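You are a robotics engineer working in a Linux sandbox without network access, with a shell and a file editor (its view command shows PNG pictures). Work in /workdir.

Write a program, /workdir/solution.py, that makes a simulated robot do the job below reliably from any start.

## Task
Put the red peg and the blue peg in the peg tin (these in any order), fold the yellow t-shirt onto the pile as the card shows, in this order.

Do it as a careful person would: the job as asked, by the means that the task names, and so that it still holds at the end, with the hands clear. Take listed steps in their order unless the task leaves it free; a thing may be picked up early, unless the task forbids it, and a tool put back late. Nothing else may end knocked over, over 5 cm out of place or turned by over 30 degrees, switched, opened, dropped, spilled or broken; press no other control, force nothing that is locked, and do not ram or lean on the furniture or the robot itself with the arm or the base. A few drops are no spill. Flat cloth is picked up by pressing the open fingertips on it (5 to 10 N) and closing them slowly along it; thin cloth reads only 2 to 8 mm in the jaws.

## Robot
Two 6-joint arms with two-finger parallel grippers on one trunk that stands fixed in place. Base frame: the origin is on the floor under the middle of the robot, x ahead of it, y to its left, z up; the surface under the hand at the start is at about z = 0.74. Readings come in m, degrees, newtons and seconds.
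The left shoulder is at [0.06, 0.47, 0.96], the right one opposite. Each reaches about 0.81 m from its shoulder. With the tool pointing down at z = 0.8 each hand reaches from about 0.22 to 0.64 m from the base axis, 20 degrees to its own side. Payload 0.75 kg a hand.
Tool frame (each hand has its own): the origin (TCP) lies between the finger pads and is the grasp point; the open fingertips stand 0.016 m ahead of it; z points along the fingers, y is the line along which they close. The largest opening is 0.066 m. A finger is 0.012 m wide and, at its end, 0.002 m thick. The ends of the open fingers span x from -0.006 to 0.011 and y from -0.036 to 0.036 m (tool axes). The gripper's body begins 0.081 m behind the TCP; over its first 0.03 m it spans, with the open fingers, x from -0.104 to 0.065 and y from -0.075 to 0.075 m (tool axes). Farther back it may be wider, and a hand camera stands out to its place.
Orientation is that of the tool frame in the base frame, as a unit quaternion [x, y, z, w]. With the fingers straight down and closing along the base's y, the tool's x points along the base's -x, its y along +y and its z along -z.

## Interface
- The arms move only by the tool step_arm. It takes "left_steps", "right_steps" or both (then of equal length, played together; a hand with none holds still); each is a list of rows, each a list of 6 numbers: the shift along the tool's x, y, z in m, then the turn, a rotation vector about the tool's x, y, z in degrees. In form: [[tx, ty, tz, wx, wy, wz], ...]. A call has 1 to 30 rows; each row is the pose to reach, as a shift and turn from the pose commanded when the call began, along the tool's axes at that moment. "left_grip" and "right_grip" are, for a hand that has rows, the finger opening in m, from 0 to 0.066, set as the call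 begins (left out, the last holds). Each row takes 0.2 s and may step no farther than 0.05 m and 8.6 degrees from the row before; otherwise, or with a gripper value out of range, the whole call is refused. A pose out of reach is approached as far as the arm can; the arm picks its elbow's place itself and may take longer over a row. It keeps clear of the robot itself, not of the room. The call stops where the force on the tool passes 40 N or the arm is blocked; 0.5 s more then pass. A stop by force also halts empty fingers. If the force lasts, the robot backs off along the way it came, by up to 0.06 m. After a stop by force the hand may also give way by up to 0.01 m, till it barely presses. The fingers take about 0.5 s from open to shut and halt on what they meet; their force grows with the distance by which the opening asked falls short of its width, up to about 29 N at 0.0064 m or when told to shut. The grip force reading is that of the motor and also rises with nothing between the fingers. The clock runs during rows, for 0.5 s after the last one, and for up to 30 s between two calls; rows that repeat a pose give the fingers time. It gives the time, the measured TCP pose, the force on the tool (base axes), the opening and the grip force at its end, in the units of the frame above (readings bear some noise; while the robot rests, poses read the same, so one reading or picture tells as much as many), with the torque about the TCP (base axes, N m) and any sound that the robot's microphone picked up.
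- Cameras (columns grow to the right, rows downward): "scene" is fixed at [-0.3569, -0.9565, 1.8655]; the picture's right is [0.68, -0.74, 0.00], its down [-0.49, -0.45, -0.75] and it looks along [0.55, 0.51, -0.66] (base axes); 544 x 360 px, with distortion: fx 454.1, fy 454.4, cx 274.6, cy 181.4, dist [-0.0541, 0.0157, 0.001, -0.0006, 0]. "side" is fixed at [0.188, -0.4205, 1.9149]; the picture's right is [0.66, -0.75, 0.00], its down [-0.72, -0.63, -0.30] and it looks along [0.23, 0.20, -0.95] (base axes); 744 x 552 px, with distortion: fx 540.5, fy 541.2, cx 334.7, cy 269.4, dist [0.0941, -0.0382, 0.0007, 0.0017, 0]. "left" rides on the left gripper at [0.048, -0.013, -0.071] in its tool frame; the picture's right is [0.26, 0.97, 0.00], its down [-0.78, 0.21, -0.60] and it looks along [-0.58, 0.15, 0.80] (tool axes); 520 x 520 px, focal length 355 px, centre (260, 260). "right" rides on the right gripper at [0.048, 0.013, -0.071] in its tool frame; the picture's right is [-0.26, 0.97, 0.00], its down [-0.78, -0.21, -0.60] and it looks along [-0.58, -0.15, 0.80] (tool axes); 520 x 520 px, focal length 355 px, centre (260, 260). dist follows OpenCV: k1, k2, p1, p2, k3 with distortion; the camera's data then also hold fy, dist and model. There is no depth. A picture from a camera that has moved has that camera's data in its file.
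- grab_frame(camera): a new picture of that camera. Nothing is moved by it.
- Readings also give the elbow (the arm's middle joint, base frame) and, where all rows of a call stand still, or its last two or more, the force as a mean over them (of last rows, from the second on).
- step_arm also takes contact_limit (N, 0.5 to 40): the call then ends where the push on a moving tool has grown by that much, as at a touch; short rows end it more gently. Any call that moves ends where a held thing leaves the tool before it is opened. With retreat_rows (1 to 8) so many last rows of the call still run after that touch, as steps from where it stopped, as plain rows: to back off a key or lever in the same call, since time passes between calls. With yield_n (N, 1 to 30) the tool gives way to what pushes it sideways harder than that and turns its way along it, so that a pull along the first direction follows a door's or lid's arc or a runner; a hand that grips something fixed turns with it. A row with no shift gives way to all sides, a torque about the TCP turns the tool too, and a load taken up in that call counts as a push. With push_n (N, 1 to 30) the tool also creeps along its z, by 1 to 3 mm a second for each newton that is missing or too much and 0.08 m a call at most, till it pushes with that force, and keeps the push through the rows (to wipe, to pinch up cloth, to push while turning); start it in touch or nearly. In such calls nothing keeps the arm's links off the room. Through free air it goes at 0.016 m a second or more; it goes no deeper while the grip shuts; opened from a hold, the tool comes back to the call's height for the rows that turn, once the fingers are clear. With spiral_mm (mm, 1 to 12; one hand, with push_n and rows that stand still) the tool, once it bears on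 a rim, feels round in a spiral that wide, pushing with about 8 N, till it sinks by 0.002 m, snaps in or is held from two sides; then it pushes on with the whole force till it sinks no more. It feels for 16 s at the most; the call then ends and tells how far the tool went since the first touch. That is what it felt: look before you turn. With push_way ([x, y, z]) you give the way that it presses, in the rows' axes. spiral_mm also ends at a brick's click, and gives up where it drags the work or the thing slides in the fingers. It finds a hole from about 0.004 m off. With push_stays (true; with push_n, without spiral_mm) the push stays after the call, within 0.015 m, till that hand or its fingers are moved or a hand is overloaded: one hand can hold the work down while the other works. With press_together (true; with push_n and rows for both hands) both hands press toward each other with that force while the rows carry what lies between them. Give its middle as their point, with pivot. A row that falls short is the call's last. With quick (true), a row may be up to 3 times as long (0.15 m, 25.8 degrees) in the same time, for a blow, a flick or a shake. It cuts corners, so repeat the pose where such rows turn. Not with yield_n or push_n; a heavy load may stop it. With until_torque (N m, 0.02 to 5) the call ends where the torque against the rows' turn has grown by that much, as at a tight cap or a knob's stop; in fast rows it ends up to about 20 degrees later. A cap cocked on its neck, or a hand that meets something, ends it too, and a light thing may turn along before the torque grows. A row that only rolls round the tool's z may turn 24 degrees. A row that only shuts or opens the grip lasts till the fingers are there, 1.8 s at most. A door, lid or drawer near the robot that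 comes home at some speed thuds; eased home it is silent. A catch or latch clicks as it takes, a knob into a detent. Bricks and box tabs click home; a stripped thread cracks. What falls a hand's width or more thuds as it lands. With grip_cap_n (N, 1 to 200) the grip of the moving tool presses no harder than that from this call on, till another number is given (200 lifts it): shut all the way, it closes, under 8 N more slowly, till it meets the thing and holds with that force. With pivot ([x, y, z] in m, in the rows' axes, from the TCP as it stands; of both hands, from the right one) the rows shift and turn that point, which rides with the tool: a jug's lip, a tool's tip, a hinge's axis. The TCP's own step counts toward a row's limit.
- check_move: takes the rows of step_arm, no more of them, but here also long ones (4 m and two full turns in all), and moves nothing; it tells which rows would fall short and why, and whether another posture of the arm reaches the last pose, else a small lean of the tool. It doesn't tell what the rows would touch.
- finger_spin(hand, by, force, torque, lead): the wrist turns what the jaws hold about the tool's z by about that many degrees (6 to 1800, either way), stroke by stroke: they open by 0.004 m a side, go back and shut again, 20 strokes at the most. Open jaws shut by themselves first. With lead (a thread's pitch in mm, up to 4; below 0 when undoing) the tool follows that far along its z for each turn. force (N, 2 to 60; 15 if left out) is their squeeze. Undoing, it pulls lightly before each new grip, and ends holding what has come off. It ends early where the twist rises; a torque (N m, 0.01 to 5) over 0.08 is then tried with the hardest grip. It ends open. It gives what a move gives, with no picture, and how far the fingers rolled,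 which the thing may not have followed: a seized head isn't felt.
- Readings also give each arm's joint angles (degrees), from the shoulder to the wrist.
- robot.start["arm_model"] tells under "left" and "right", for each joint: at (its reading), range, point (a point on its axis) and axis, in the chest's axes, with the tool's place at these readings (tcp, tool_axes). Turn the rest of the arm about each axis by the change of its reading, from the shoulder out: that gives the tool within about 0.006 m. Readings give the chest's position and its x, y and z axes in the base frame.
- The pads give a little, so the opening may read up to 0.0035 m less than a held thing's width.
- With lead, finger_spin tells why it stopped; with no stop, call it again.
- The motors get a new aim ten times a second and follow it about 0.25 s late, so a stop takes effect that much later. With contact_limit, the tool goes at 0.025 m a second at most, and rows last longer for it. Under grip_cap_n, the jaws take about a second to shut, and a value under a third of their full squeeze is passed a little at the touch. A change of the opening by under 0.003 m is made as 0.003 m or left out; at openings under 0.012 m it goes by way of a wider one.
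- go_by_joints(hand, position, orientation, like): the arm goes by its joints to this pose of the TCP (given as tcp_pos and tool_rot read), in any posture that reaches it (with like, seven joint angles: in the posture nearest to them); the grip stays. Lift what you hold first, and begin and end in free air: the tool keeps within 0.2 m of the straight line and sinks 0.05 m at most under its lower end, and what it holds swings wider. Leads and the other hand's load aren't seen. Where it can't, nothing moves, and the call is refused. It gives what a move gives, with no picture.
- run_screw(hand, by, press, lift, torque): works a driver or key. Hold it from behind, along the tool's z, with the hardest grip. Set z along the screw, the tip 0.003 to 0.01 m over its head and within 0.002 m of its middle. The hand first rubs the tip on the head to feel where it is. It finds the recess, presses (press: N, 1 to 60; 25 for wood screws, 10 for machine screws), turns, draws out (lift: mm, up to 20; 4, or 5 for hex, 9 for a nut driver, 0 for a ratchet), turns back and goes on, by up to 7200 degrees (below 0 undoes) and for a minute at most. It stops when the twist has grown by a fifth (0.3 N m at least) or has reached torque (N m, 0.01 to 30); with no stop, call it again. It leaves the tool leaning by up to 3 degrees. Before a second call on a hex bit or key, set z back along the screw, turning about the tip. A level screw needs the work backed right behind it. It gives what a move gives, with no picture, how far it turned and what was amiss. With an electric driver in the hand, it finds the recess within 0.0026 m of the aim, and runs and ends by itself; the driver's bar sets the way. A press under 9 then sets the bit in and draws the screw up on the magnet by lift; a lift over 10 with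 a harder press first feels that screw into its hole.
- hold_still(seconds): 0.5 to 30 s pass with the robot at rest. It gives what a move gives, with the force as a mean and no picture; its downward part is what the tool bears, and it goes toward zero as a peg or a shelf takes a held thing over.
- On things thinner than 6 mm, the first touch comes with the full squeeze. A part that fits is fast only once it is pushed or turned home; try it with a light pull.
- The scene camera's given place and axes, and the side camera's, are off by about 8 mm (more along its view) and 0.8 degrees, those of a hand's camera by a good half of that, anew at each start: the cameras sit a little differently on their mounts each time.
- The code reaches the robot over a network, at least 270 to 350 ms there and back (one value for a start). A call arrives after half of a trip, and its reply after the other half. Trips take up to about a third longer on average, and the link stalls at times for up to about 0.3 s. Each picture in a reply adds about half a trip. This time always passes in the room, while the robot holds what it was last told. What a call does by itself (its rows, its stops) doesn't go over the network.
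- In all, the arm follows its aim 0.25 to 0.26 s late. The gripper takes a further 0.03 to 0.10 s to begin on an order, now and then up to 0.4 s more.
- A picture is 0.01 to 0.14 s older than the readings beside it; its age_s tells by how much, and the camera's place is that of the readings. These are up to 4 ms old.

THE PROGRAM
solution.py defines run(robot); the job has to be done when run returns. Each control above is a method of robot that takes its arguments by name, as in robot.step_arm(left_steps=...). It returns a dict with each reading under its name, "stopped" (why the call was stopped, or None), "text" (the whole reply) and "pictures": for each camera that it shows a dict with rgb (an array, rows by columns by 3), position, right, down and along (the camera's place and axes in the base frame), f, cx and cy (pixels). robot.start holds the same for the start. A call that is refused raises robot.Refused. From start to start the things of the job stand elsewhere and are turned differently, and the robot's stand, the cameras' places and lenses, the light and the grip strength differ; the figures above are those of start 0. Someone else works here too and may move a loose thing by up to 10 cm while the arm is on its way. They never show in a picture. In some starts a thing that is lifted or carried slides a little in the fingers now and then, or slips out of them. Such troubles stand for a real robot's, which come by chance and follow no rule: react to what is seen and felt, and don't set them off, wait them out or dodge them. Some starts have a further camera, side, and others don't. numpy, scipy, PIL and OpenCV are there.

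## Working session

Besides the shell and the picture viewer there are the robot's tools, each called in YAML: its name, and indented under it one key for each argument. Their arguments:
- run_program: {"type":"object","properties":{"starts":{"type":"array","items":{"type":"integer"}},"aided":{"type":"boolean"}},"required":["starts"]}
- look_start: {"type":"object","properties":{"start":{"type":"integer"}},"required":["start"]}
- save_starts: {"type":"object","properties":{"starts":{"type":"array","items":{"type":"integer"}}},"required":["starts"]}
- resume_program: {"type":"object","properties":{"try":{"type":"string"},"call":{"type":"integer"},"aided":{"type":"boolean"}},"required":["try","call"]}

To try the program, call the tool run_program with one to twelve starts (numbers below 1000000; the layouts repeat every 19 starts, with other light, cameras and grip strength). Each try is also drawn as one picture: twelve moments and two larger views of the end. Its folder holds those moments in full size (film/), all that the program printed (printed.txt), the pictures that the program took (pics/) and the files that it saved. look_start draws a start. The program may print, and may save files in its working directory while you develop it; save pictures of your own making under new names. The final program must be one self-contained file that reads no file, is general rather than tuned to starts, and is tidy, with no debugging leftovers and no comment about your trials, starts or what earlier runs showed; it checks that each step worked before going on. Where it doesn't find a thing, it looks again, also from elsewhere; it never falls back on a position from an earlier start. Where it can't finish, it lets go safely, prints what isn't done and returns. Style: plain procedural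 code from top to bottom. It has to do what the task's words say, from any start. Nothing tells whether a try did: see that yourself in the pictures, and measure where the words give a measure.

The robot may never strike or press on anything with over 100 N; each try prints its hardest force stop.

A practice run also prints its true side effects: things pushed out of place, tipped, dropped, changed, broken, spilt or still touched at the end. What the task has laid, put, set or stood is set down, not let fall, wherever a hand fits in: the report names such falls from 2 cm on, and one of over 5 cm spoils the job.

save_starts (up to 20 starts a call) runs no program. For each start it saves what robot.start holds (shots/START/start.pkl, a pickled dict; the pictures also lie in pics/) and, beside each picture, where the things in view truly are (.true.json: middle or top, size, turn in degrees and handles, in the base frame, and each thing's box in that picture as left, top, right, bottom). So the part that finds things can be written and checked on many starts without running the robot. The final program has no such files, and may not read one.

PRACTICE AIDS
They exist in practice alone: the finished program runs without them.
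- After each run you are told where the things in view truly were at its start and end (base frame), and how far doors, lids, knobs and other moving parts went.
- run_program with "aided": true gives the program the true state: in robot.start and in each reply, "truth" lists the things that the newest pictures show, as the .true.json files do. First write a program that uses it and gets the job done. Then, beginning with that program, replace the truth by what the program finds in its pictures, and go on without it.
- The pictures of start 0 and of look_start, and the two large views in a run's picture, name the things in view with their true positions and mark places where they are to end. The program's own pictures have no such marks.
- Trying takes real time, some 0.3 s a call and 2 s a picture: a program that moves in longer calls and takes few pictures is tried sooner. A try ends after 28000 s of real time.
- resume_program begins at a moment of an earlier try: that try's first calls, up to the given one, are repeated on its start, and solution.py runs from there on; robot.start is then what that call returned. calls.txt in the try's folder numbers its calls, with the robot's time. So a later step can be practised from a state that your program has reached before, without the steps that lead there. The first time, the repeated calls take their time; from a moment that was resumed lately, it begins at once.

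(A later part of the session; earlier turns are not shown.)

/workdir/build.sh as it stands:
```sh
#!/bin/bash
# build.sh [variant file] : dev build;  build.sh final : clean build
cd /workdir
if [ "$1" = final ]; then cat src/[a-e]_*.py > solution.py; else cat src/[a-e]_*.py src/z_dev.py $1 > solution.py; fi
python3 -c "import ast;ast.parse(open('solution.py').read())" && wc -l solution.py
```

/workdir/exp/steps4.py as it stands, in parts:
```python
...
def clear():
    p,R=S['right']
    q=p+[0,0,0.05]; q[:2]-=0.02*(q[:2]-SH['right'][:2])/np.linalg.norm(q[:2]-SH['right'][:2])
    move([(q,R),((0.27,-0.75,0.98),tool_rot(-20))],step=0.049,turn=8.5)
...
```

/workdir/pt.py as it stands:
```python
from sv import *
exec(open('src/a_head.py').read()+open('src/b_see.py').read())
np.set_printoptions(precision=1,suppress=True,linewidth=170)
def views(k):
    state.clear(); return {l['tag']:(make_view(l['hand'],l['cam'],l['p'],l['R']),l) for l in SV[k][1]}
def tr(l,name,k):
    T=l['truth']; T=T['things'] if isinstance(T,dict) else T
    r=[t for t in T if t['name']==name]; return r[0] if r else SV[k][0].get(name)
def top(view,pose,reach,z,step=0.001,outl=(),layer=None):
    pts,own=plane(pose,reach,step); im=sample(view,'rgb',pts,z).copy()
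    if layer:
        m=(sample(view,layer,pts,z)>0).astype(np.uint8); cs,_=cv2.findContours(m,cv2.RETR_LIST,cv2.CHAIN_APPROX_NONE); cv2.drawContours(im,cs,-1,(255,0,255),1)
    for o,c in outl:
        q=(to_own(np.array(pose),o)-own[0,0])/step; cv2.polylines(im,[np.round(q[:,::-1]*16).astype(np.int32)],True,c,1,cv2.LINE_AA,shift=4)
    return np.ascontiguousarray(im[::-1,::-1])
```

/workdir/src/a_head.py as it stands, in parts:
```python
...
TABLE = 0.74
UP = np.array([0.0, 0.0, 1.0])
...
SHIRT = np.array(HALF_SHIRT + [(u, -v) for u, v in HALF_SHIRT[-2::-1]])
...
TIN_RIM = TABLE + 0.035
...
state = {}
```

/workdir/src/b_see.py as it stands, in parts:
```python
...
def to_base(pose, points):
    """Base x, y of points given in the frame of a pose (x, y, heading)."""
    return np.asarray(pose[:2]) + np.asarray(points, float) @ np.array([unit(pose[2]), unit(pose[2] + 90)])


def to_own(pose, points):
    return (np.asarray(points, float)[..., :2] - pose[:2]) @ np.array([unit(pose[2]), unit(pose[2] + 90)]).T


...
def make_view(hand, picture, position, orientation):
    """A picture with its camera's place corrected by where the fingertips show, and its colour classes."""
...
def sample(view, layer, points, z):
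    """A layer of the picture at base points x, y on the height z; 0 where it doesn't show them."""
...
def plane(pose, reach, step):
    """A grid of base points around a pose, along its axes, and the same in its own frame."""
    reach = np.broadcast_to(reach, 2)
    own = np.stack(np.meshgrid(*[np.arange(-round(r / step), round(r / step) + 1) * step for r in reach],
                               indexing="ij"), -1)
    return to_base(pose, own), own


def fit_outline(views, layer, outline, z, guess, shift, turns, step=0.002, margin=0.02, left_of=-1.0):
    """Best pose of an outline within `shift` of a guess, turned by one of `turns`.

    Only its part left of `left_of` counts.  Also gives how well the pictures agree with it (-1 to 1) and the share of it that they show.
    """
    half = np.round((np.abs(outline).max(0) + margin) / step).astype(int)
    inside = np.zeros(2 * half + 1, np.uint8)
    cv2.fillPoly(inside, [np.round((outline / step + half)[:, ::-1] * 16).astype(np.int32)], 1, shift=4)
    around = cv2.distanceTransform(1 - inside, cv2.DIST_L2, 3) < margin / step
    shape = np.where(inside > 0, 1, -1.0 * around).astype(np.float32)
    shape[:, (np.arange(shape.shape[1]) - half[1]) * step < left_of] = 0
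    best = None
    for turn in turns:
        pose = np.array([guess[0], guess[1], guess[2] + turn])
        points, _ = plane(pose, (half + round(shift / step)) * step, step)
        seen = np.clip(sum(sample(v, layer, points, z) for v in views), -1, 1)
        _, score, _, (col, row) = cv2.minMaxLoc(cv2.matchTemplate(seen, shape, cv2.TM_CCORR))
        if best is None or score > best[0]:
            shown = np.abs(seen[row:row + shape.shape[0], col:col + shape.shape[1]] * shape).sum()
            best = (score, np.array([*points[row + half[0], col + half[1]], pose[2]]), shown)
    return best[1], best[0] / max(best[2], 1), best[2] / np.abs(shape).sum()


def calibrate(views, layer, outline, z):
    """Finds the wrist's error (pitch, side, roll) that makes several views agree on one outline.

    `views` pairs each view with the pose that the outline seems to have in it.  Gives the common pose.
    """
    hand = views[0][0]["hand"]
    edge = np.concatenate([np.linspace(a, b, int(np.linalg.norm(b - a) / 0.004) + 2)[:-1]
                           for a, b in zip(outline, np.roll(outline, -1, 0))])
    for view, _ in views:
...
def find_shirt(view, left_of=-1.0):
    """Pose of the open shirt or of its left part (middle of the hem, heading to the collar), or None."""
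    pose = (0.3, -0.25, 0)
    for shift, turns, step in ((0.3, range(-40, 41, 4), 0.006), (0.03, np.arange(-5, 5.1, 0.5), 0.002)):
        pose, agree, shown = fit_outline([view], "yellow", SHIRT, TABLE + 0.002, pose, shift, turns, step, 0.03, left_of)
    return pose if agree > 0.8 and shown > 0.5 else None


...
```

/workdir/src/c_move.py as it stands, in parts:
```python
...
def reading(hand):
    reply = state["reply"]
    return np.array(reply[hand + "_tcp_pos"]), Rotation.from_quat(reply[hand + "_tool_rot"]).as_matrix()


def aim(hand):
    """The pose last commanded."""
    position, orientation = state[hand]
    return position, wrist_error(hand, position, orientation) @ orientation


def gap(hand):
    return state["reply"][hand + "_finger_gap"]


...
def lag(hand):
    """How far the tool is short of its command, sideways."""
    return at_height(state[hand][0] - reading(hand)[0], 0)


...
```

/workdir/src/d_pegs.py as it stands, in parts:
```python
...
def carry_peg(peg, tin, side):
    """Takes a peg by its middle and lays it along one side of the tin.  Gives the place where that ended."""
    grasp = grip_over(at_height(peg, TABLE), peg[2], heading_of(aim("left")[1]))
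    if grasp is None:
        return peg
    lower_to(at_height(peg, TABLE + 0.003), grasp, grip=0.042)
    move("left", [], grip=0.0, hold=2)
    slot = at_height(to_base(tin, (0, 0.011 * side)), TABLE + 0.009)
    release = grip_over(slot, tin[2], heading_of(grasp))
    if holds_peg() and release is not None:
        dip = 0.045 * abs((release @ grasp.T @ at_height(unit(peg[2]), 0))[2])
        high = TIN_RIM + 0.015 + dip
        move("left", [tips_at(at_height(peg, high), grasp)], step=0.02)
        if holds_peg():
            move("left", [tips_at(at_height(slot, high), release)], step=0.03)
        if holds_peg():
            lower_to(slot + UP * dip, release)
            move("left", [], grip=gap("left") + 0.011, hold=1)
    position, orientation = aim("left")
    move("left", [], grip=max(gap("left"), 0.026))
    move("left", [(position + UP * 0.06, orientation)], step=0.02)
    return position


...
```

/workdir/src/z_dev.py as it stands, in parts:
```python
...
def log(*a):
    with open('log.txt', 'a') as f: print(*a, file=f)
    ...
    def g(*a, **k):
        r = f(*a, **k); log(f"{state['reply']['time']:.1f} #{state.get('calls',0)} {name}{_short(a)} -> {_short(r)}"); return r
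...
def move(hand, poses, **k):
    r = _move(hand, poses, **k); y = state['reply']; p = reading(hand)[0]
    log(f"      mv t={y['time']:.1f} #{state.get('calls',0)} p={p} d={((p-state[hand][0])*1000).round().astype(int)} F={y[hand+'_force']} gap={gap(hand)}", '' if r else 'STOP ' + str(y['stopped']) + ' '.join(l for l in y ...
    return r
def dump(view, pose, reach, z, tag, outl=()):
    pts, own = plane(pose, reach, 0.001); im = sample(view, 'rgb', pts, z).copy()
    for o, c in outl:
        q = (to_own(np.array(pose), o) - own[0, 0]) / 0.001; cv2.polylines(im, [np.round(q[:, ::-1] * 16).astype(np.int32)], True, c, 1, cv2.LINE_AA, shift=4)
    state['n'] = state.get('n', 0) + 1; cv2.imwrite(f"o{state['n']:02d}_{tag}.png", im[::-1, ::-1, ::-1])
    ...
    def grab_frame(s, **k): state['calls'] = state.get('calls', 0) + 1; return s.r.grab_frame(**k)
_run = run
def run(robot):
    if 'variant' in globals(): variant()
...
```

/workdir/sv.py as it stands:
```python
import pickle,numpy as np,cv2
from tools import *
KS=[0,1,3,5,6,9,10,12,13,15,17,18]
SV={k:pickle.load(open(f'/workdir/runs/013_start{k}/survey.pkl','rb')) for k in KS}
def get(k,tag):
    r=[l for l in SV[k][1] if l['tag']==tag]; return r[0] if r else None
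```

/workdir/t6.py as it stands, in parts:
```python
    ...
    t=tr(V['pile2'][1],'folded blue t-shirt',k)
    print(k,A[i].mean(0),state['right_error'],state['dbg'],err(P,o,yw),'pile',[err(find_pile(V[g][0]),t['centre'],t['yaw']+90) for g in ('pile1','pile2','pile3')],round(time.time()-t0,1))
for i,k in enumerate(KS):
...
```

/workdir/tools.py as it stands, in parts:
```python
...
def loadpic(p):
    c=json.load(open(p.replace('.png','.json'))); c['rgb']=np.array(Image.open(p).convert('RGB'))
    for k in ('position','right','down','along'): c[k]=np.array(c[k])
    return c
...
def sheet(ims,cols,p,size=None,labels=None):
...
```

```bash
cd /workdir
cat > os_.py <<'E'
# os_.py RUN [tags] : sheet of the dumped ortho pictures, one row per start
import sys,glob,re
from tools import *
run=sys.argv[1]; tags=sys.argv[2].split(','); H=int(sys.argv[3]) if len(sys.argv)>3 else 300; cols=int(sys.argv[4]) if len(sys.argv)>4 else 6
ims=[];lab=[]
for d in sorted(glob.glob(f'runs/{run}_*'),key=lambda d:int(re.findall(r'\d+',d)[-1])):
    for t in tags:
        f=sorted(glob.glob(f'{d}/o*_{t.rstrip("0")}.png'))
        ims.append(np.array(Image.open(f[0 if t.endswith('0') else -1])) if f else np.zeros((340,300,3),np.uint8)); lab.append(d.split('start')[-1]+' '+t)
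sheet(ims,cols,'v/a.png',H,lab)
E
python3 os_.py 014 half,strip,packet0,packet,final 300 5; grep -v "^      mv" runs/014_start2/log.txt | cut -c1-170; grep STOP runs/014_*/log.txt | cut -c1-330
```

```text
4.3 #3 find_tin((view),(0.4400,0.1200),0.3300) -> [ 0.452  0.134 92.   ]
7.1 #5 find_tin((view),[ 0.452  0.134 92.   ],0.1200) -> [ 0.448  0.123 92.   ]
9.8 #7 find_tin((view),[ 0.448  0.123 92.   ],0.0800) -> [ 0.451  0.133 92.   ]
ERR left [-0.3601  1.0855  3.2215]
9.8 #7 calibrate(((view,[ 0.451  0.133 92.   ]),(view,[ 0.448  0.123 92.   ])),green,#,0.7750) -> [ 0.445  0.121 89.689]
9.8 #7 in_tin(view,red,[ 0.445  0.121 89.689]) -> False
9.8 #7 in_tin(view,blue,[ 0.445  0.121 89.689]) -> False
11.9 #9 find_peg(view,red,(0.4400,0.1200),(0.2500,0.3600)) -> [  0.295   0.072 320.115]
14.8 #11 find_peg(view,red,[  0.295   0.072 320.115],0.1500) -> [  0.294   0.07  325.966]
33.1 #23 carry_peg([  0.294   0.07  325.966],[ 0.445  0.121 89.689],1) -> [0.434 0.123 0.761]
35.6 #25 find_tin((view),(0.4400,0.1200),0.3300) -> [ 0.437  0.122 90.   ]
38.6 #27 find_tin((view),[ 0.437  0.122 90.   ],0.1200) -> [ 0.437  0.121 89.   ]
38.6 #27 in_tin(view,red,[ 0.437  0.121 89.   ]) -> True
38.6 #27 in_tin(view,blue,[ 0.437  0.121 89.   ]) -> False
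41.5 #29 find_peg(view,blue,(0.4400,0.1200),(0.2500,0.3600)) -> None
43.6 #31 find_peg(view,blue,(0.4400,0.1200),(0.2500,0.3600)) -> None
46.5 #33 find_peg(view,blue,(0.4400,0.1200),(0.2500,0.3600)) -> [0.455 0.281 6.2  ]
49.5 #35 find_peg(view,blue,[0.455 0.281 6.2  ],0.1500) -> [0.456 0.282 3.947]
68.6 #47 carry_peg([0.456 0.282 3.947],[ 0.437  0.121 89.   ],-1.0000) -> [0.447 0.122 0.761]
73.0 #49 find_tin((view),(0.4400,0.1200),0.3300) -> [ 0.442  0.121 91.   ]
75.8 #51 find_tin((view),[ 0.442  0.121 91.   ],0.1200) -> [ 0.442  0.121 90.   ]
75.8 #51 in_tin(view,red,[ 0.442  0.121 90.   ]) -> True
75.8 #51 in_tin(view,blue,[ 0.442  0.121 90.   ]) -> True
81.7 #54 find_shirt(view) -> [ 0.258 -0.253  4.   ]
92.6 #60 find_shirt(view) -> [ 0.258 -0.251  2.5  ]
ERR right [-0.5681 -0.8714  0.5434]
92.6 #60 calibrate(((view,[ 0.258 -0.251  2.5  ]),(view,[ 0.246 -0.25   4.   ]),(view,None)),yellow,#,0.7420) -> [ 0.256 -0.24   2.647]
96.7 #62 find_pile(view) -> [ 0.379 -0.642 -3.   ]
99.4 #64 find_pile(view) -> [ 0.378 -0.642 -2.   ]
116.8 #72 fold_side([ 0.256 -0.24   2.647],-1) -> True
119.5 #74 find_shirt(view,-0.0400) -> [ 0.254 -0.235 -8.   ]
128.7 #78 slide([ 0.254 -0.235 -8.   ],[ 0.254 -0.315 -8.   ],0.2400,-0.0400,-0.0020) -> None
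131.4 #80 find_shirt(view,-0.0400) -> [  0.259  -0.297 -12.5  ]
150.1 #88 fold_side([  0.259  -0.297 -12.5  ],1) -> True
152.8 #90 measure_cloth(view,0.7460,[  0.474  -0.344 -12.5  ]) -> ([  0.48   -0.322 -14.   ],[0.412 0.204],#)
156.8 #92 edge_offset(view,[ 0.28  -0.272  0.741],166.0000,0.7440) -> 0.0210
164.4 #96 pinch_edge[..] -> 0.0216
173.6 #99 fold_hem_up([  0.48   -0.322 -14.   ],0.4123) -> True
176.9 #101 measure_cloth(view,0.7520,[  0.586  -0.348 -14.   ]) -> ([  0.571  -0.351 -20.   ],[0.213 0.206],#)
185.7 #105 slide([  0.571  -0.351 -20.   ],[ 0.388 -0.342 -2.   ],0,0,0.0060) -> None
187.9 #107 measure_cloth(view,0.7520,[ 0.388 -0.342 -2.   ]) -> ([ 0.387 -0.347 -5.   ],[0.218 0.202],#)
191.0 #109 find_pile(view) -> [ 0.378 -0.642 -2.   ]
194.7 #111 edge_offset(view,[ 0.416 -0.248  0.741],85.0000,0.7480) -> 0.0030
203.1 #116 pinch_edge[..] -> 0.0262
215.3 #120 turn_onto_pile([ 0.387 -0.347 -5.   ],0.2023,[ 0.378 -0.642 -2.   ]) -> True
FINAL [  1. -13.] 5.0 [222. 221.] 0.723
217.7 #122 measure_cloth(view,0.7940,[ 0.378 -0.642 -2.   ]) -> ([ 0.378 -0.655  3.   ],[0.222 0.221],#)
runs/014_start18/log.txt:      mv t=132.1 #87 p=[ 0.7067 -0.1687  0.7776] d=[0 0 0] F=[-13.8, -8.3, 3.7] gap=0.0396 STOP Noneright hand out of reach, approached as far as the arm can: row 2 (row 2: joint 2 at its end (1 is at the shoulder); short by 0.005 m and 0.0 degrees) 
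runs/014_start18/log.txt:      mv t=133.5 #88 p=[ 0.7085 -0.1673  0.7772] d=[0 0 0] F=[0.7, 0.9, 3.3] gap=0.0396 STOP Noneright hand out of reach, approached as far as the arm can: row 2 (row 2: joint 2 at its end (1 is at the shoulder); short by 0.008 m and 0.0 degrees) 
runs/014_start18/log.txt:      mv t=142.4 #95 p=[ 0.6992 -0.1613  0.7634] d=[0 0 0] F=[-4.6, -3.4, 3.7] gap=0.04 STOP Noneright hand out of reach, approached as far as the arm can: row 1 (row 1: joint 2 at its end (1 is at the shoulder); short by 0.007 m and 0.0 degrees) 
runs/014_start18/log.txt:      mv t=151.1 #102 p=[ 0.6964 -0.1605  0.7581] d=[0 0 0] F=[-10.8, -7.4, 5.9] gap=0.04 STOP Noneright hand out of reach, approached as far as the arm can: row 1 (row 1: joint 2 at its end (1 is at the shoulder); short by 0.004 m and 0.0 degrees) 
```

View /workdir/v/a.png

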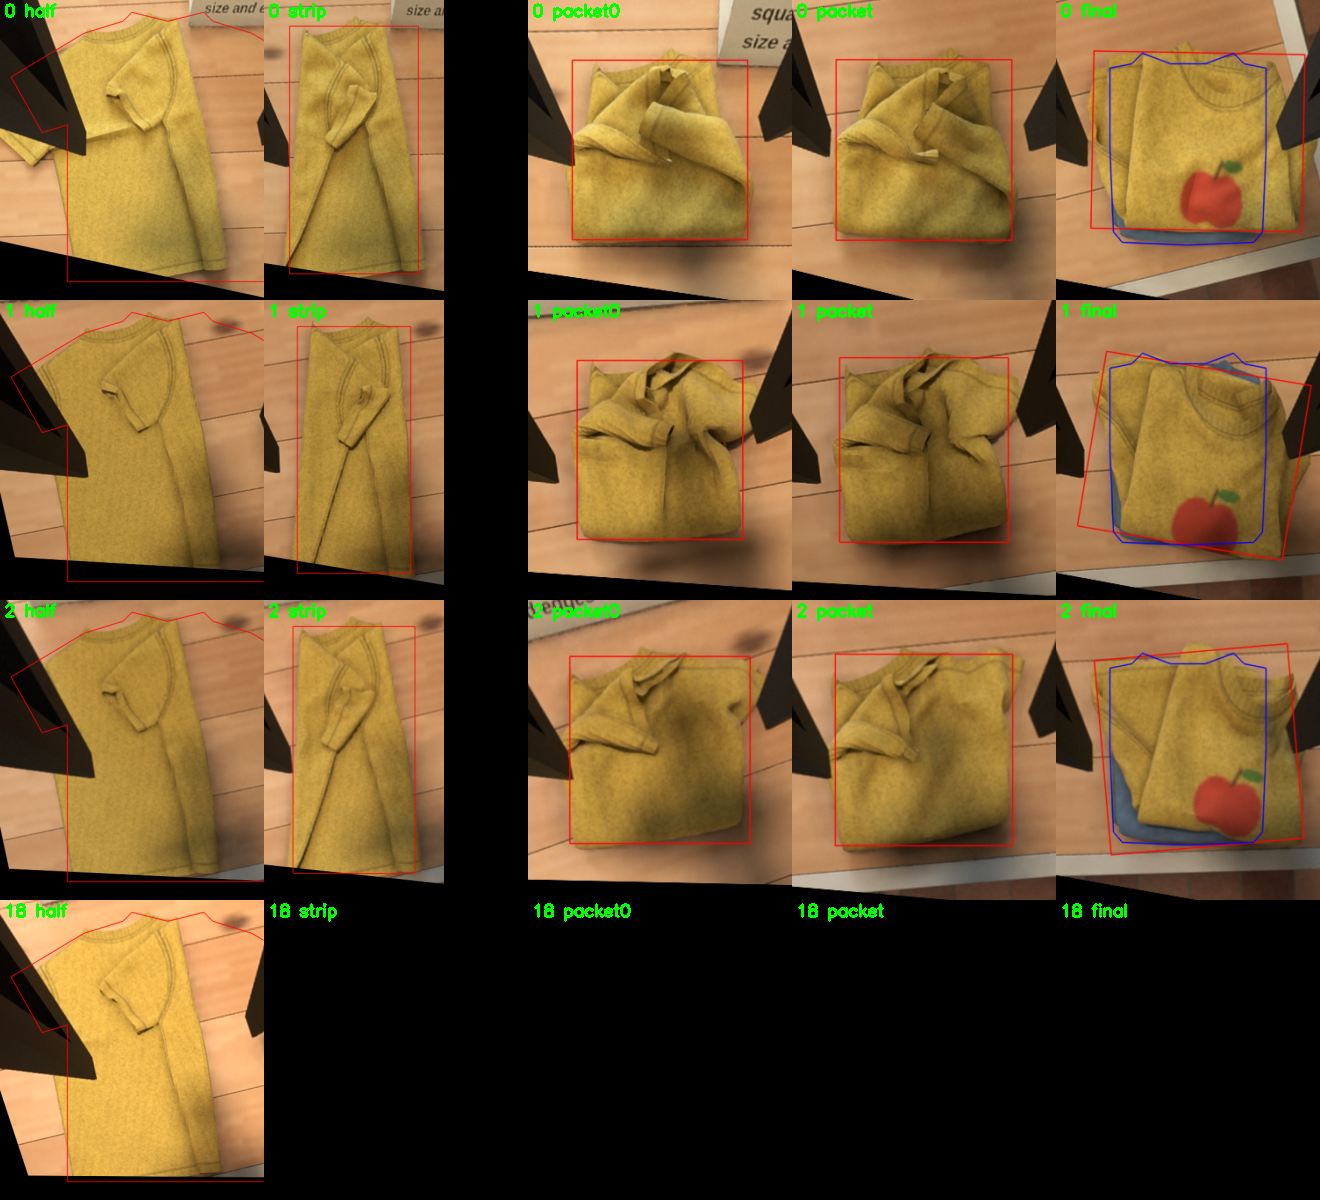

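```bash
cd /workdir; sed -n '1,/find_shirt/p' runs/014_start1/log.txt | cut -c1-150 | awk 'NR>9' | head -52
```

```text
10.5 #7 in_tin(view,red,[ 0.444  0.217 89.429]) -> False
10.5 #7 in_tin(view,blue,[ 0.444  0.217 89.429]) -> False
      mv t=12.6 #8 p=[0.3421 0.1415 1.0335] d=[-2 -1  2] F=[-1.8, 1.2, 1.4] gap=0.066  
12.6 #9 find_peg(view,red,(0.4400,0.1200),(0.2500,0.3600)) -> [  0.322   0.289 278.517]
      mv t=16.1 #10 p=[0.3217 0.3113 0.8244] d=[ 3 -3  3] F=[0.2, -0.8, 3.3] gap=0.066  
16.1 #11 find_peg(view,red,[  0.322   0.289 278.517],0.1500) -> [  0.321   0.289 276.657]
      mv t=17.9 #12 p=[0.3229 0.2912 0.8005] d=[1 2 1] F=[-3.0, 3.3, 2.9] gap=0.042  
      mv t=19.1 #13 p=[0.3238 0.2869 0.7809] d=[ 3 -1  3] F=[-1.8, 1.5, 3.5] gap=0.042  
      mv t=20.6 #14 p=[0.3234 0.2852 0.7605] d=[ 5 -4  4] F=[1.6, -0.1, 2.5] gap=0.042  
      mv t=22.2 #15 p=[0.323  0.2853 0.7601] d=[ 4 -4  4] F=[2.4, -1.5, 5.6] gap=0.0149  
      mv t=23.6 #16 p=[0.3189 0.291  0.8008] d=[-3  2 -5] F=[0.2, -0.1, -6.6] gap=0.0149  
      mv t=25.5 #17 p=[0.4341 0.2191 0.809 ] d=[1 2 3] F=[-6.1, 4.2, 1.6] gap=0.0149  
      mv t=26.5 #18 p=[0.4347 0.2186 0.8083] d=[2 1 3] F=[-5.8, 3.5, 1.8] gap=0.0149  
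      mv t=27.7 #19 p=[0.4364 0.2161 0.789 ] d=[5 0 6] F=[1.1, -0.6, 3.3] gap=0.0149  
      mv t=29.2 #20 p=[0.4345 0.215  0.7647] d=[ 5 -2  5] F=[1.6, 0.3, 3.3] gap=0.0149  
      mv t=30.6 #21 p=[0.4339 0.2152 0.7642] d=[ 5 -1  5] F=[2.0, -1.6, 2.0] gap=0.0259  
      mv t=31.6 #22 p=[0.4338 0.2153 0.764 ] d=[ 4 -1  4] F=[0.9, 0.2, 2.7] gap=0.0259  
      mv t=33.1 #23 p=[0.4271 0.2202 0.8098] d=[ -2   4 -10] F=[1.3, -1.0, -5.5] gap=0.0259  
33.1 #23 carry_peg([  0.321   0.289 276.657],[ 0.444  0.217 89.429],1) -> [0.429 0.217 0.76 ]
      mv t=35.9 #24 p=[0.4086 0.2019 1.052 ] d=[2 0 0] F=[-9.6, 7.9, -5.3] gap=0.0659  
35.9 #25 find_tin((view),(0.4400,0.1200),0.3300) -> [ 0.437  0.218 91.   ]
      mv t=38.9 #26 p=[0.4365 0.2528 0.8596] d=[ 0  0 -1] F=[6.5, -3.7, -0.8] gap=0.0659  
38.9 #27 find_tin((view),[ 0.437  0.218 91.   ],0.1200) -> [ 0.436  0.217 90.   ]
38.9 #27 in_tin(view,red,[ 0.436  0.217 90.   ]) -> True
38.9 #27 in_tin(view,blue,[ 0.436  0.217 90.   ]) -> False
      mv t=41.7 #28 p=[0.3454 0.144  1.0345] d=[2 1 3] F=[-6.9, 8.3, -3.3] gap=0.0659  
41.7 #29 find_peg(view,blue,(0.4400,0.1200),(0.2500,0.3600)) -> [ 0.408  0.102 22.649]
      mv t=45.2 #30 p=[0.389  0.0907 0.8281] d=[ 4 -2  7] F=[1.1, 0.5, 3.4] gap=0.0659  
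45.2 #31 find_peg(view,blue,[ 0.408  0.102 22.649],0.1500) -> [ 0.412  0.102 21.724]
      mv t=46.9 #32 p=[0.4136 0.1038 0.8004] d=[2 2 1] F=[-6.4, 6.2, 2.2] gap=0.0419  
      mv t=48.2 #33 p=[0.4145 0.1017 0.7812] d=[4 2 3] F=[-2.4, 2.4, 2.7] gap=0.0419  
      mv t=49.6 #34 p=[0.4131 0.0993 0.7612] d=[4 0 5] F=[0.2, -0.8, 3.4] gap=0.0419  
      mv t=51.2 #35 p=[0.4129 0.0997 0.7601] d=[4 0 4] F=[0.9, 0.0, 4.5] gap=0.0149  
      mv t=52.7 #36 p=[0.4107 0.1065 0.7917] d=[ -1   5 -14] F=[0.5, -2.0, -5.3] gap=0.0149  
      mv t=55.4 #37 p=[0.4443 0.2179 0.7994] d=[-3  1 -7] F=[9.0, -6.0, -4.0] gap=0.0149  
      mv t=56.4 #38 p=[0.4443 0.2179 0.7995] d=[-3  1 -6] F=[2.5, -1.7, -3.1] gap=0.0149  
      mv t=57.7 #39 p=[0.4481 0.2154 0.7954] d=[-1 -1  7] F=[-6.9, 4.8, 9.3] gap=0.0149  
      mv t=59.1 #40 p=[0.4537 0.2129 0.7822] d=[ 5 -5 20] F=[-10.6, 6.9, 27.3] gap=0.015  
      mv t=61.8 #41 p=[0.4541 0.2128 0.7826] d=[ 6 -5 21] F=[-1.9, 1.5, 1.0] gap=0.0259  
      mv t=62.8 #42 p=[0.4541 0.2127 0.7826] d=[ 6 -5 21] F=[-1.2, 1.4, 0.6] gap=0.0259  
      mv t=64.3 #43 p=[0.4443 0.2191 0.8102] d=[ -4   2 -12] F=[1.2, -0.4, -4.9] gap=0.0259  
64.3 #43 carry_peg([ 0.412  0.102 21.724],[ 0.436  0.217 90.   ],-1.0000) -> [0.448 0.217 0.762]
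      mv t=68.3 #44 p=[0.3989 0.2017 1.0525] d=[ 0 -1  1] F=[-9.0, 7.0, -4.5] gap=0.0659  
68.3 #45 find_tin((view),(0.4400,0.1200),0.3300) -> [ 0.438  0.248 93.   ]
      mv t=71.3 #46 p=[0.4383 0.2798 0.8644] d=[ 2 -3  3] F=[0.2, -0.5, 2.7] gap=0.0659  
71.3 #47 find_tin((view),[ 0.438  0.248 93.   ],0.1200) -> [ 0.438  0.248 91.   ]
71.3 #47 in_tin(view,red,[ 0.438  0.248 91.   ]) -> True
71.3 #47 in_tin(view,blue,[ 0.438  0.248 91.   ]) -> True
      mv t=74.9 #48 p=[0.3312 0.3996 1.0449] d=[ 1  0 -5] F=[2.1, 0.3, -3.9] gap=0.0659  
      mv t=76.9 #49 p=[ 0.3143 -0.2306  1.1415] d=[-1 -4  2] F=[-6.0, -5.6, -5.5] gap=0.066  
76.9 #50 find_shirt(view) -> [ 0.222 -0.124  0.   ]
```

```bash
cd /workdir; python3 - <<'E'
s=open('src/b_see.py').read()
old=s[s.index("        _, score, _, (col, row) = cv2.minMaxLoc(cv2.matchTemplate(seen"):s.index("def calibrate")]
new='''        agree = cv2.matchTemplate(seen, shape, cv2.TM_CCORR)
        shown = cv2.matchTemplate(np.abs(seen), np.abs(shape), cv2.TM_CCORR)
        _, score, _, (col, row) = cv2.minMaxLoc(agree - (0.6 if shift > 0.1 else 0.9) * shown)
        if best is None or score > best[0]:
            best = (score, np.array([*points[row + half[0], col + half[1]], pose[2]]), agree[row, col], shown[row, col])
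    return best[1], best[2] / max(best[3], 1), best[3] / np.abs(shape).sum()


'''
s=s.replace(old,new); open('src/b_see.py','w').write(s)
s=open('src/d_pegs.py').read()
s=s.replace("high = TIN_RIM + 0.015 + dip","high = TIN_RIM + 0.032 + dip")
s=s.replace('''    position, orientation = aim("left")
    move("left", [], grip=max(gap("left"), 0.026))
    move("left", [(position + UP * 0.06, orientation)], step=0.02)
    return position''','''    position, orientation = reading("left")[0], aim("left")[1]
    move("left", [(position - lag("left") + UP * 0.07, orientation)], step=0.02, grip=max(gap("left"), 0.025))
    return position''')
open('src/d_pegs.py','w').write(s)
s=open('src/z_dev.py').read()
s=s.replace("_run = run\n","""_tp = take_picture
def take_picture(hand):
    v = _tp(hand); y = state['reply']
    pickle.dump((hand, y['pictures'][hand], reading(hand), state.get(hand + '_error', np.zeros(3))), open(f"v{state['calls']:03d}.pkl", 'wb')); return v
_run = run
""")
open('src/z_dev.py','w').write(s)
E
cat > rp.py <<'E'
# replay helper: views from a run folder
import glob,re,pickle,json,numpy as np,cv2
from tools import sheet,save,loadpic
exec(''.join(open(f).read() for f in sorted(glob.glob('/workdir/src/[a-e]_*.py'))))
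np.set_printoptions(precision=3,suppress=True,linewidth=170)
def vw(d,n):
    h,pic,rd,e=pickle.load(open(f'{d}/v{n:03d}.pkl','rb')); state[h+'_error']=e; return make_view(h,pic,*rd)
def top(view,pose,reach,z,step=0.001,outl=(),layer=None):
    pts,own=plane(pose,reach,step); im=sample(view,'rgb',pts,z).copy()
    if layer:
        m=(sample(view,layer,pts,z)>0).astype(np.uint8); cs,_=cv2.findContours(m,cv2.RETR_LIST,cv2.CHAIN_APPROX_NONE); cv2.drawContours(im,cs,-1,(255,0,255),1)
    for o,c in outl:
        q=(to_own(np.array(pose),o)-own[0,0])/step; cv2.polylines(im,[np.round(q[:,::-1]*16).astype(np.int32)],True,c,1,cv2.LINE_AA,shift=4)
    return np.ascontiguousarray(im[::-1,::-1])
E
cat > t7.py <<'E'
from rp import *
ims=[]
ax=np.array([[-0.2552,0.9669,0],[-0.7765,-0.2048,-0.5955],[-0.576,-0.152,0.803]])
for k in (0,1,2,18):
    d=f'runs/014_start{k}'; L=open(d+'/log.txt').read(); state.clear()
    state['right_error']=np.array(re.search(r'ERR right \[(.*)\]',L).group(1).split(),float)
    for n in re.findall(r'#(\d+) find_shirt\(view,-0.04',L)[:2]:
        f=f'{d}/pics/{int(n):03d}_right.png'
        import os
        if not os.path.exists(f): f=[g for g in sorted(glob.glob(d+'/pics/*_right.png')) if abs(int(g.split('/')[-1][:3])-int(n))<=1][0]
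        c=loadpic(f); R=np.array([c['right'],c['down'],c['along']]).T@np.linalg.inv(ax.T); R=Rotation.from_matrix(R).as_matrix(); p=c['position']-R@[0.0478,0.013,-0.0712]
        v=make_view('right',c,p,R); P=find_shirt(v,-0.04); print(k,n,P)
        ims.append(top(v,(*to_base(P,(0.22,0.06)),P[2]),(0.26,0.22),TABLE+.003,0.0014,[(to_base(P,SHIRT),(255,0,0))]))
sheet(ims,4,'v/a.png')
E
python3 t7.py; sed -i 's/find_shirt(\[V\[\(.*\)\]\[0\]\])/find_shirt(V[\1][0])/' t6.py; sed -i "s/state\['dbg'\],//" t6.py; python3 t6.py 2>&1 | head -12
```

```text
0 76 [ 0.2   -0.296  2.   ]
0 82 None
0 [ 1.4 -2.   1.1] [ 1.6 -0.9  1. ] [-1, 1, 0] pile [[-4, -6, 1], [-7, -7, 1], [-6, -6, 2]] 1.6
1 [-2.1  5.2 -1.9] [-2.7  4.6 -0.7] [10, 6, -2] pile [[4, 0, -1], [3, 4, -2], [1, 4, -2]] 1.5
3 [ 2.7 -0.4  1.5] [2.4 0.8 1. ] [4, 3, 0] pile [[-2, -7, 2], [-1, -7, 2], [0, -4, 1]] 1.5
5 [ 2.8 -0.9  1.9] [3.7 0.4 0.7] [-3, -5, 1] pile [[-3, -5, 2], [-9, -2, 2], [-7, -1, 3]] 1.6
6 [0.2 1.4 1.8] [0.4 2.2 1.4] [3, -1, 0] pile [[-2, -2, 2], [-2, -2, 0], [-2, -2, 1]] 1.5
9 [ 0.1 -1.2  5.1] [ 0.4 -0.5  4.1] [8, -4, 0] pile [[0, 0, 2], [-1, 1, 1], [0, 1, 2]] 1.5
10 [-0.5 -1.5  2. ] [-1.2 -1.7  2. ] [7, 8, -1] pile [[4, -1, 0], [4, 1, 0], [2, 0, 1]] 1.6
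12 [-0.9  1.6 -3.7] [-6.6  1.  -0. ] [17, 31, -4] pile [[28, -10, -4], [30, -17, -4], [21, -12, -5]] 1.7
13 [-0.4 -1.  -3.9] [-0.3 -0.2 -4.6] [6, 0, 0] pile [[-1, -2, 1], [-2, -2, 0], [-2, -2, 2]] 1.8
15 [-3.9  4.   1.6] [-4.3  3.   2. ] [5, 3, -1] pile [[6, 6, 0], [4, 7, -2], [1, 5, -2]] 1.7
17 [-0.8 -5.9 -3.5] [-1.9 -5.5 -3.3] [8, 10, -1] pile [[4, -6, -1], [6, -5, 0], [5, -4, 2]] 1.8
18 [-2.8 -5.3  1.8] [-4.1 -5.4  0.8] [15, -1, 0] pile [[9, -1, 0], [11, 4, 0], [8, 2, 0]] 1.7Traceback (most recent call last):
  File "/workdir/t7.py", line 13, in <module>
    ims.append(top(v,(*to_base(P,(0.22,0.06)),P[2]),(0.26,0.22),TABLE+.003,0.0014,[(to_base(P,SHIRT),(255,0,0))]))
                       ~~~~~~~^^^^^^^^^^^^^^^
  File "<string>", line 53, in to_base
TypeError: 'NoneType' object is not subscriptable
```

View /workdir/v/a.png

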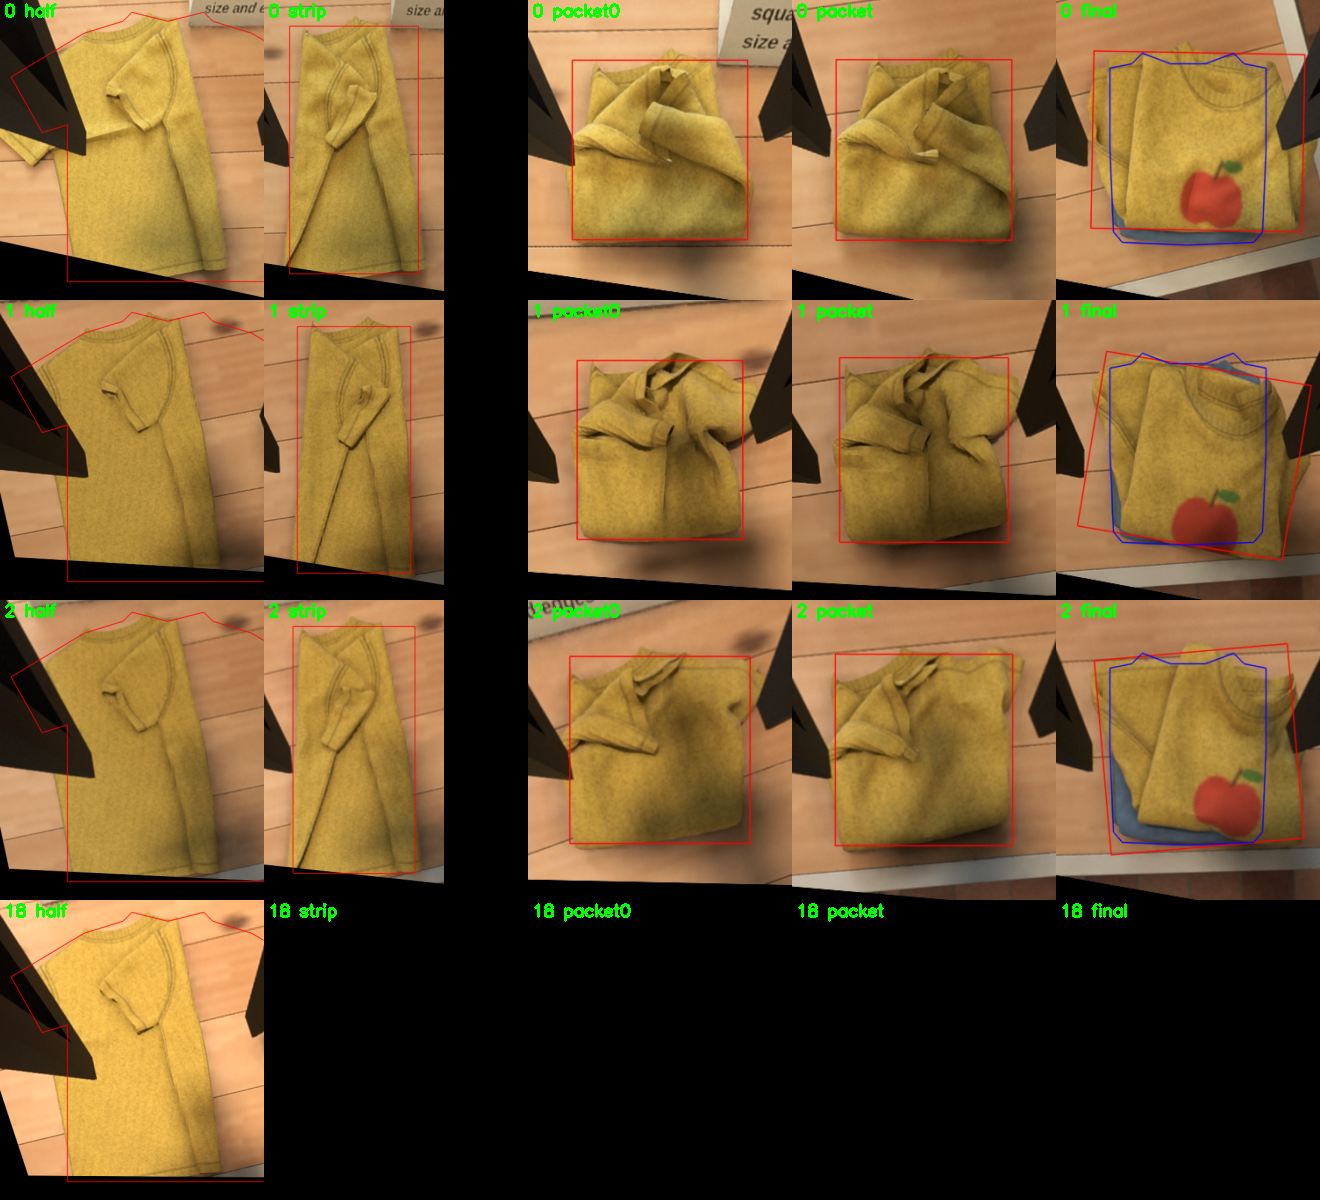

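```bash
cd /workdir; ls runs/014_start0/pics | grep png | tr '\n' ' '; grep -n "find_shirt\|slide" runs/014_start0/log.txt | cut -c1-150; cat > t8.py <<'E'
from pt import *
k=12
V=views(k); far=find_shirt(V['shirt0'][0]); near=fit_outline([V['sleeveR'][0]],'yellow',SHIRT,TABLE+.002,far,0.08,[0]); print(far*[100,100,1],near[0]*[100,100,1],near[1:])
E
python3 t8.py
```

```text
000_left.png 000_right.png 000_scene.png 000_side.png 003_left.png 006_left.png 008_left.png 010_left.png 013_left.png 031_left.png 033_left.png 036_left.png 038_left.png 040_left.png 058_left.png 060_left.png 063_left.png 065_left.png 069_right.png 072_right.png 074_right.png 077_right.png 079_right.png 082_right.png 084_right.png 095_right.png 103_right.png 105_right.png 115_right.png 117_right.png 129_right.png 136_right.png 138_right.png 140_right.png 153_right.png 66:81.4 #56 find_shirt(view) -> [ 0.217 -0.288  3.   ]
70:91.9 #62 find_shirt(view) -> [ 0.215 -0.29   3.   ]
86:122.5 #76 find_shirt(view,-0.0400) -> [ 0.198 -0.288 -6.5  ]
91:131.3 #80 slide([ 0.198 -0.288 -6.5  ],[ 0.25  -0.313 -6.5  ],0.2400,-0.0400,-0.0020) -> None
93:134.0 #82 find_shirt(view,-0.0400) -> [ 0.244 -0.328 -2.   ]
121:190.8 #107 slide([ 0.567 -0.308  0.   ],[  0.401  -0.423 -12.5  ],0,0,0.0060) -> None
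[ 23.4 -34.2  -1.5] [ 26.7 -31.5  -1.5] (np.float32(0.9667259), np.float32(0.06492851))
```

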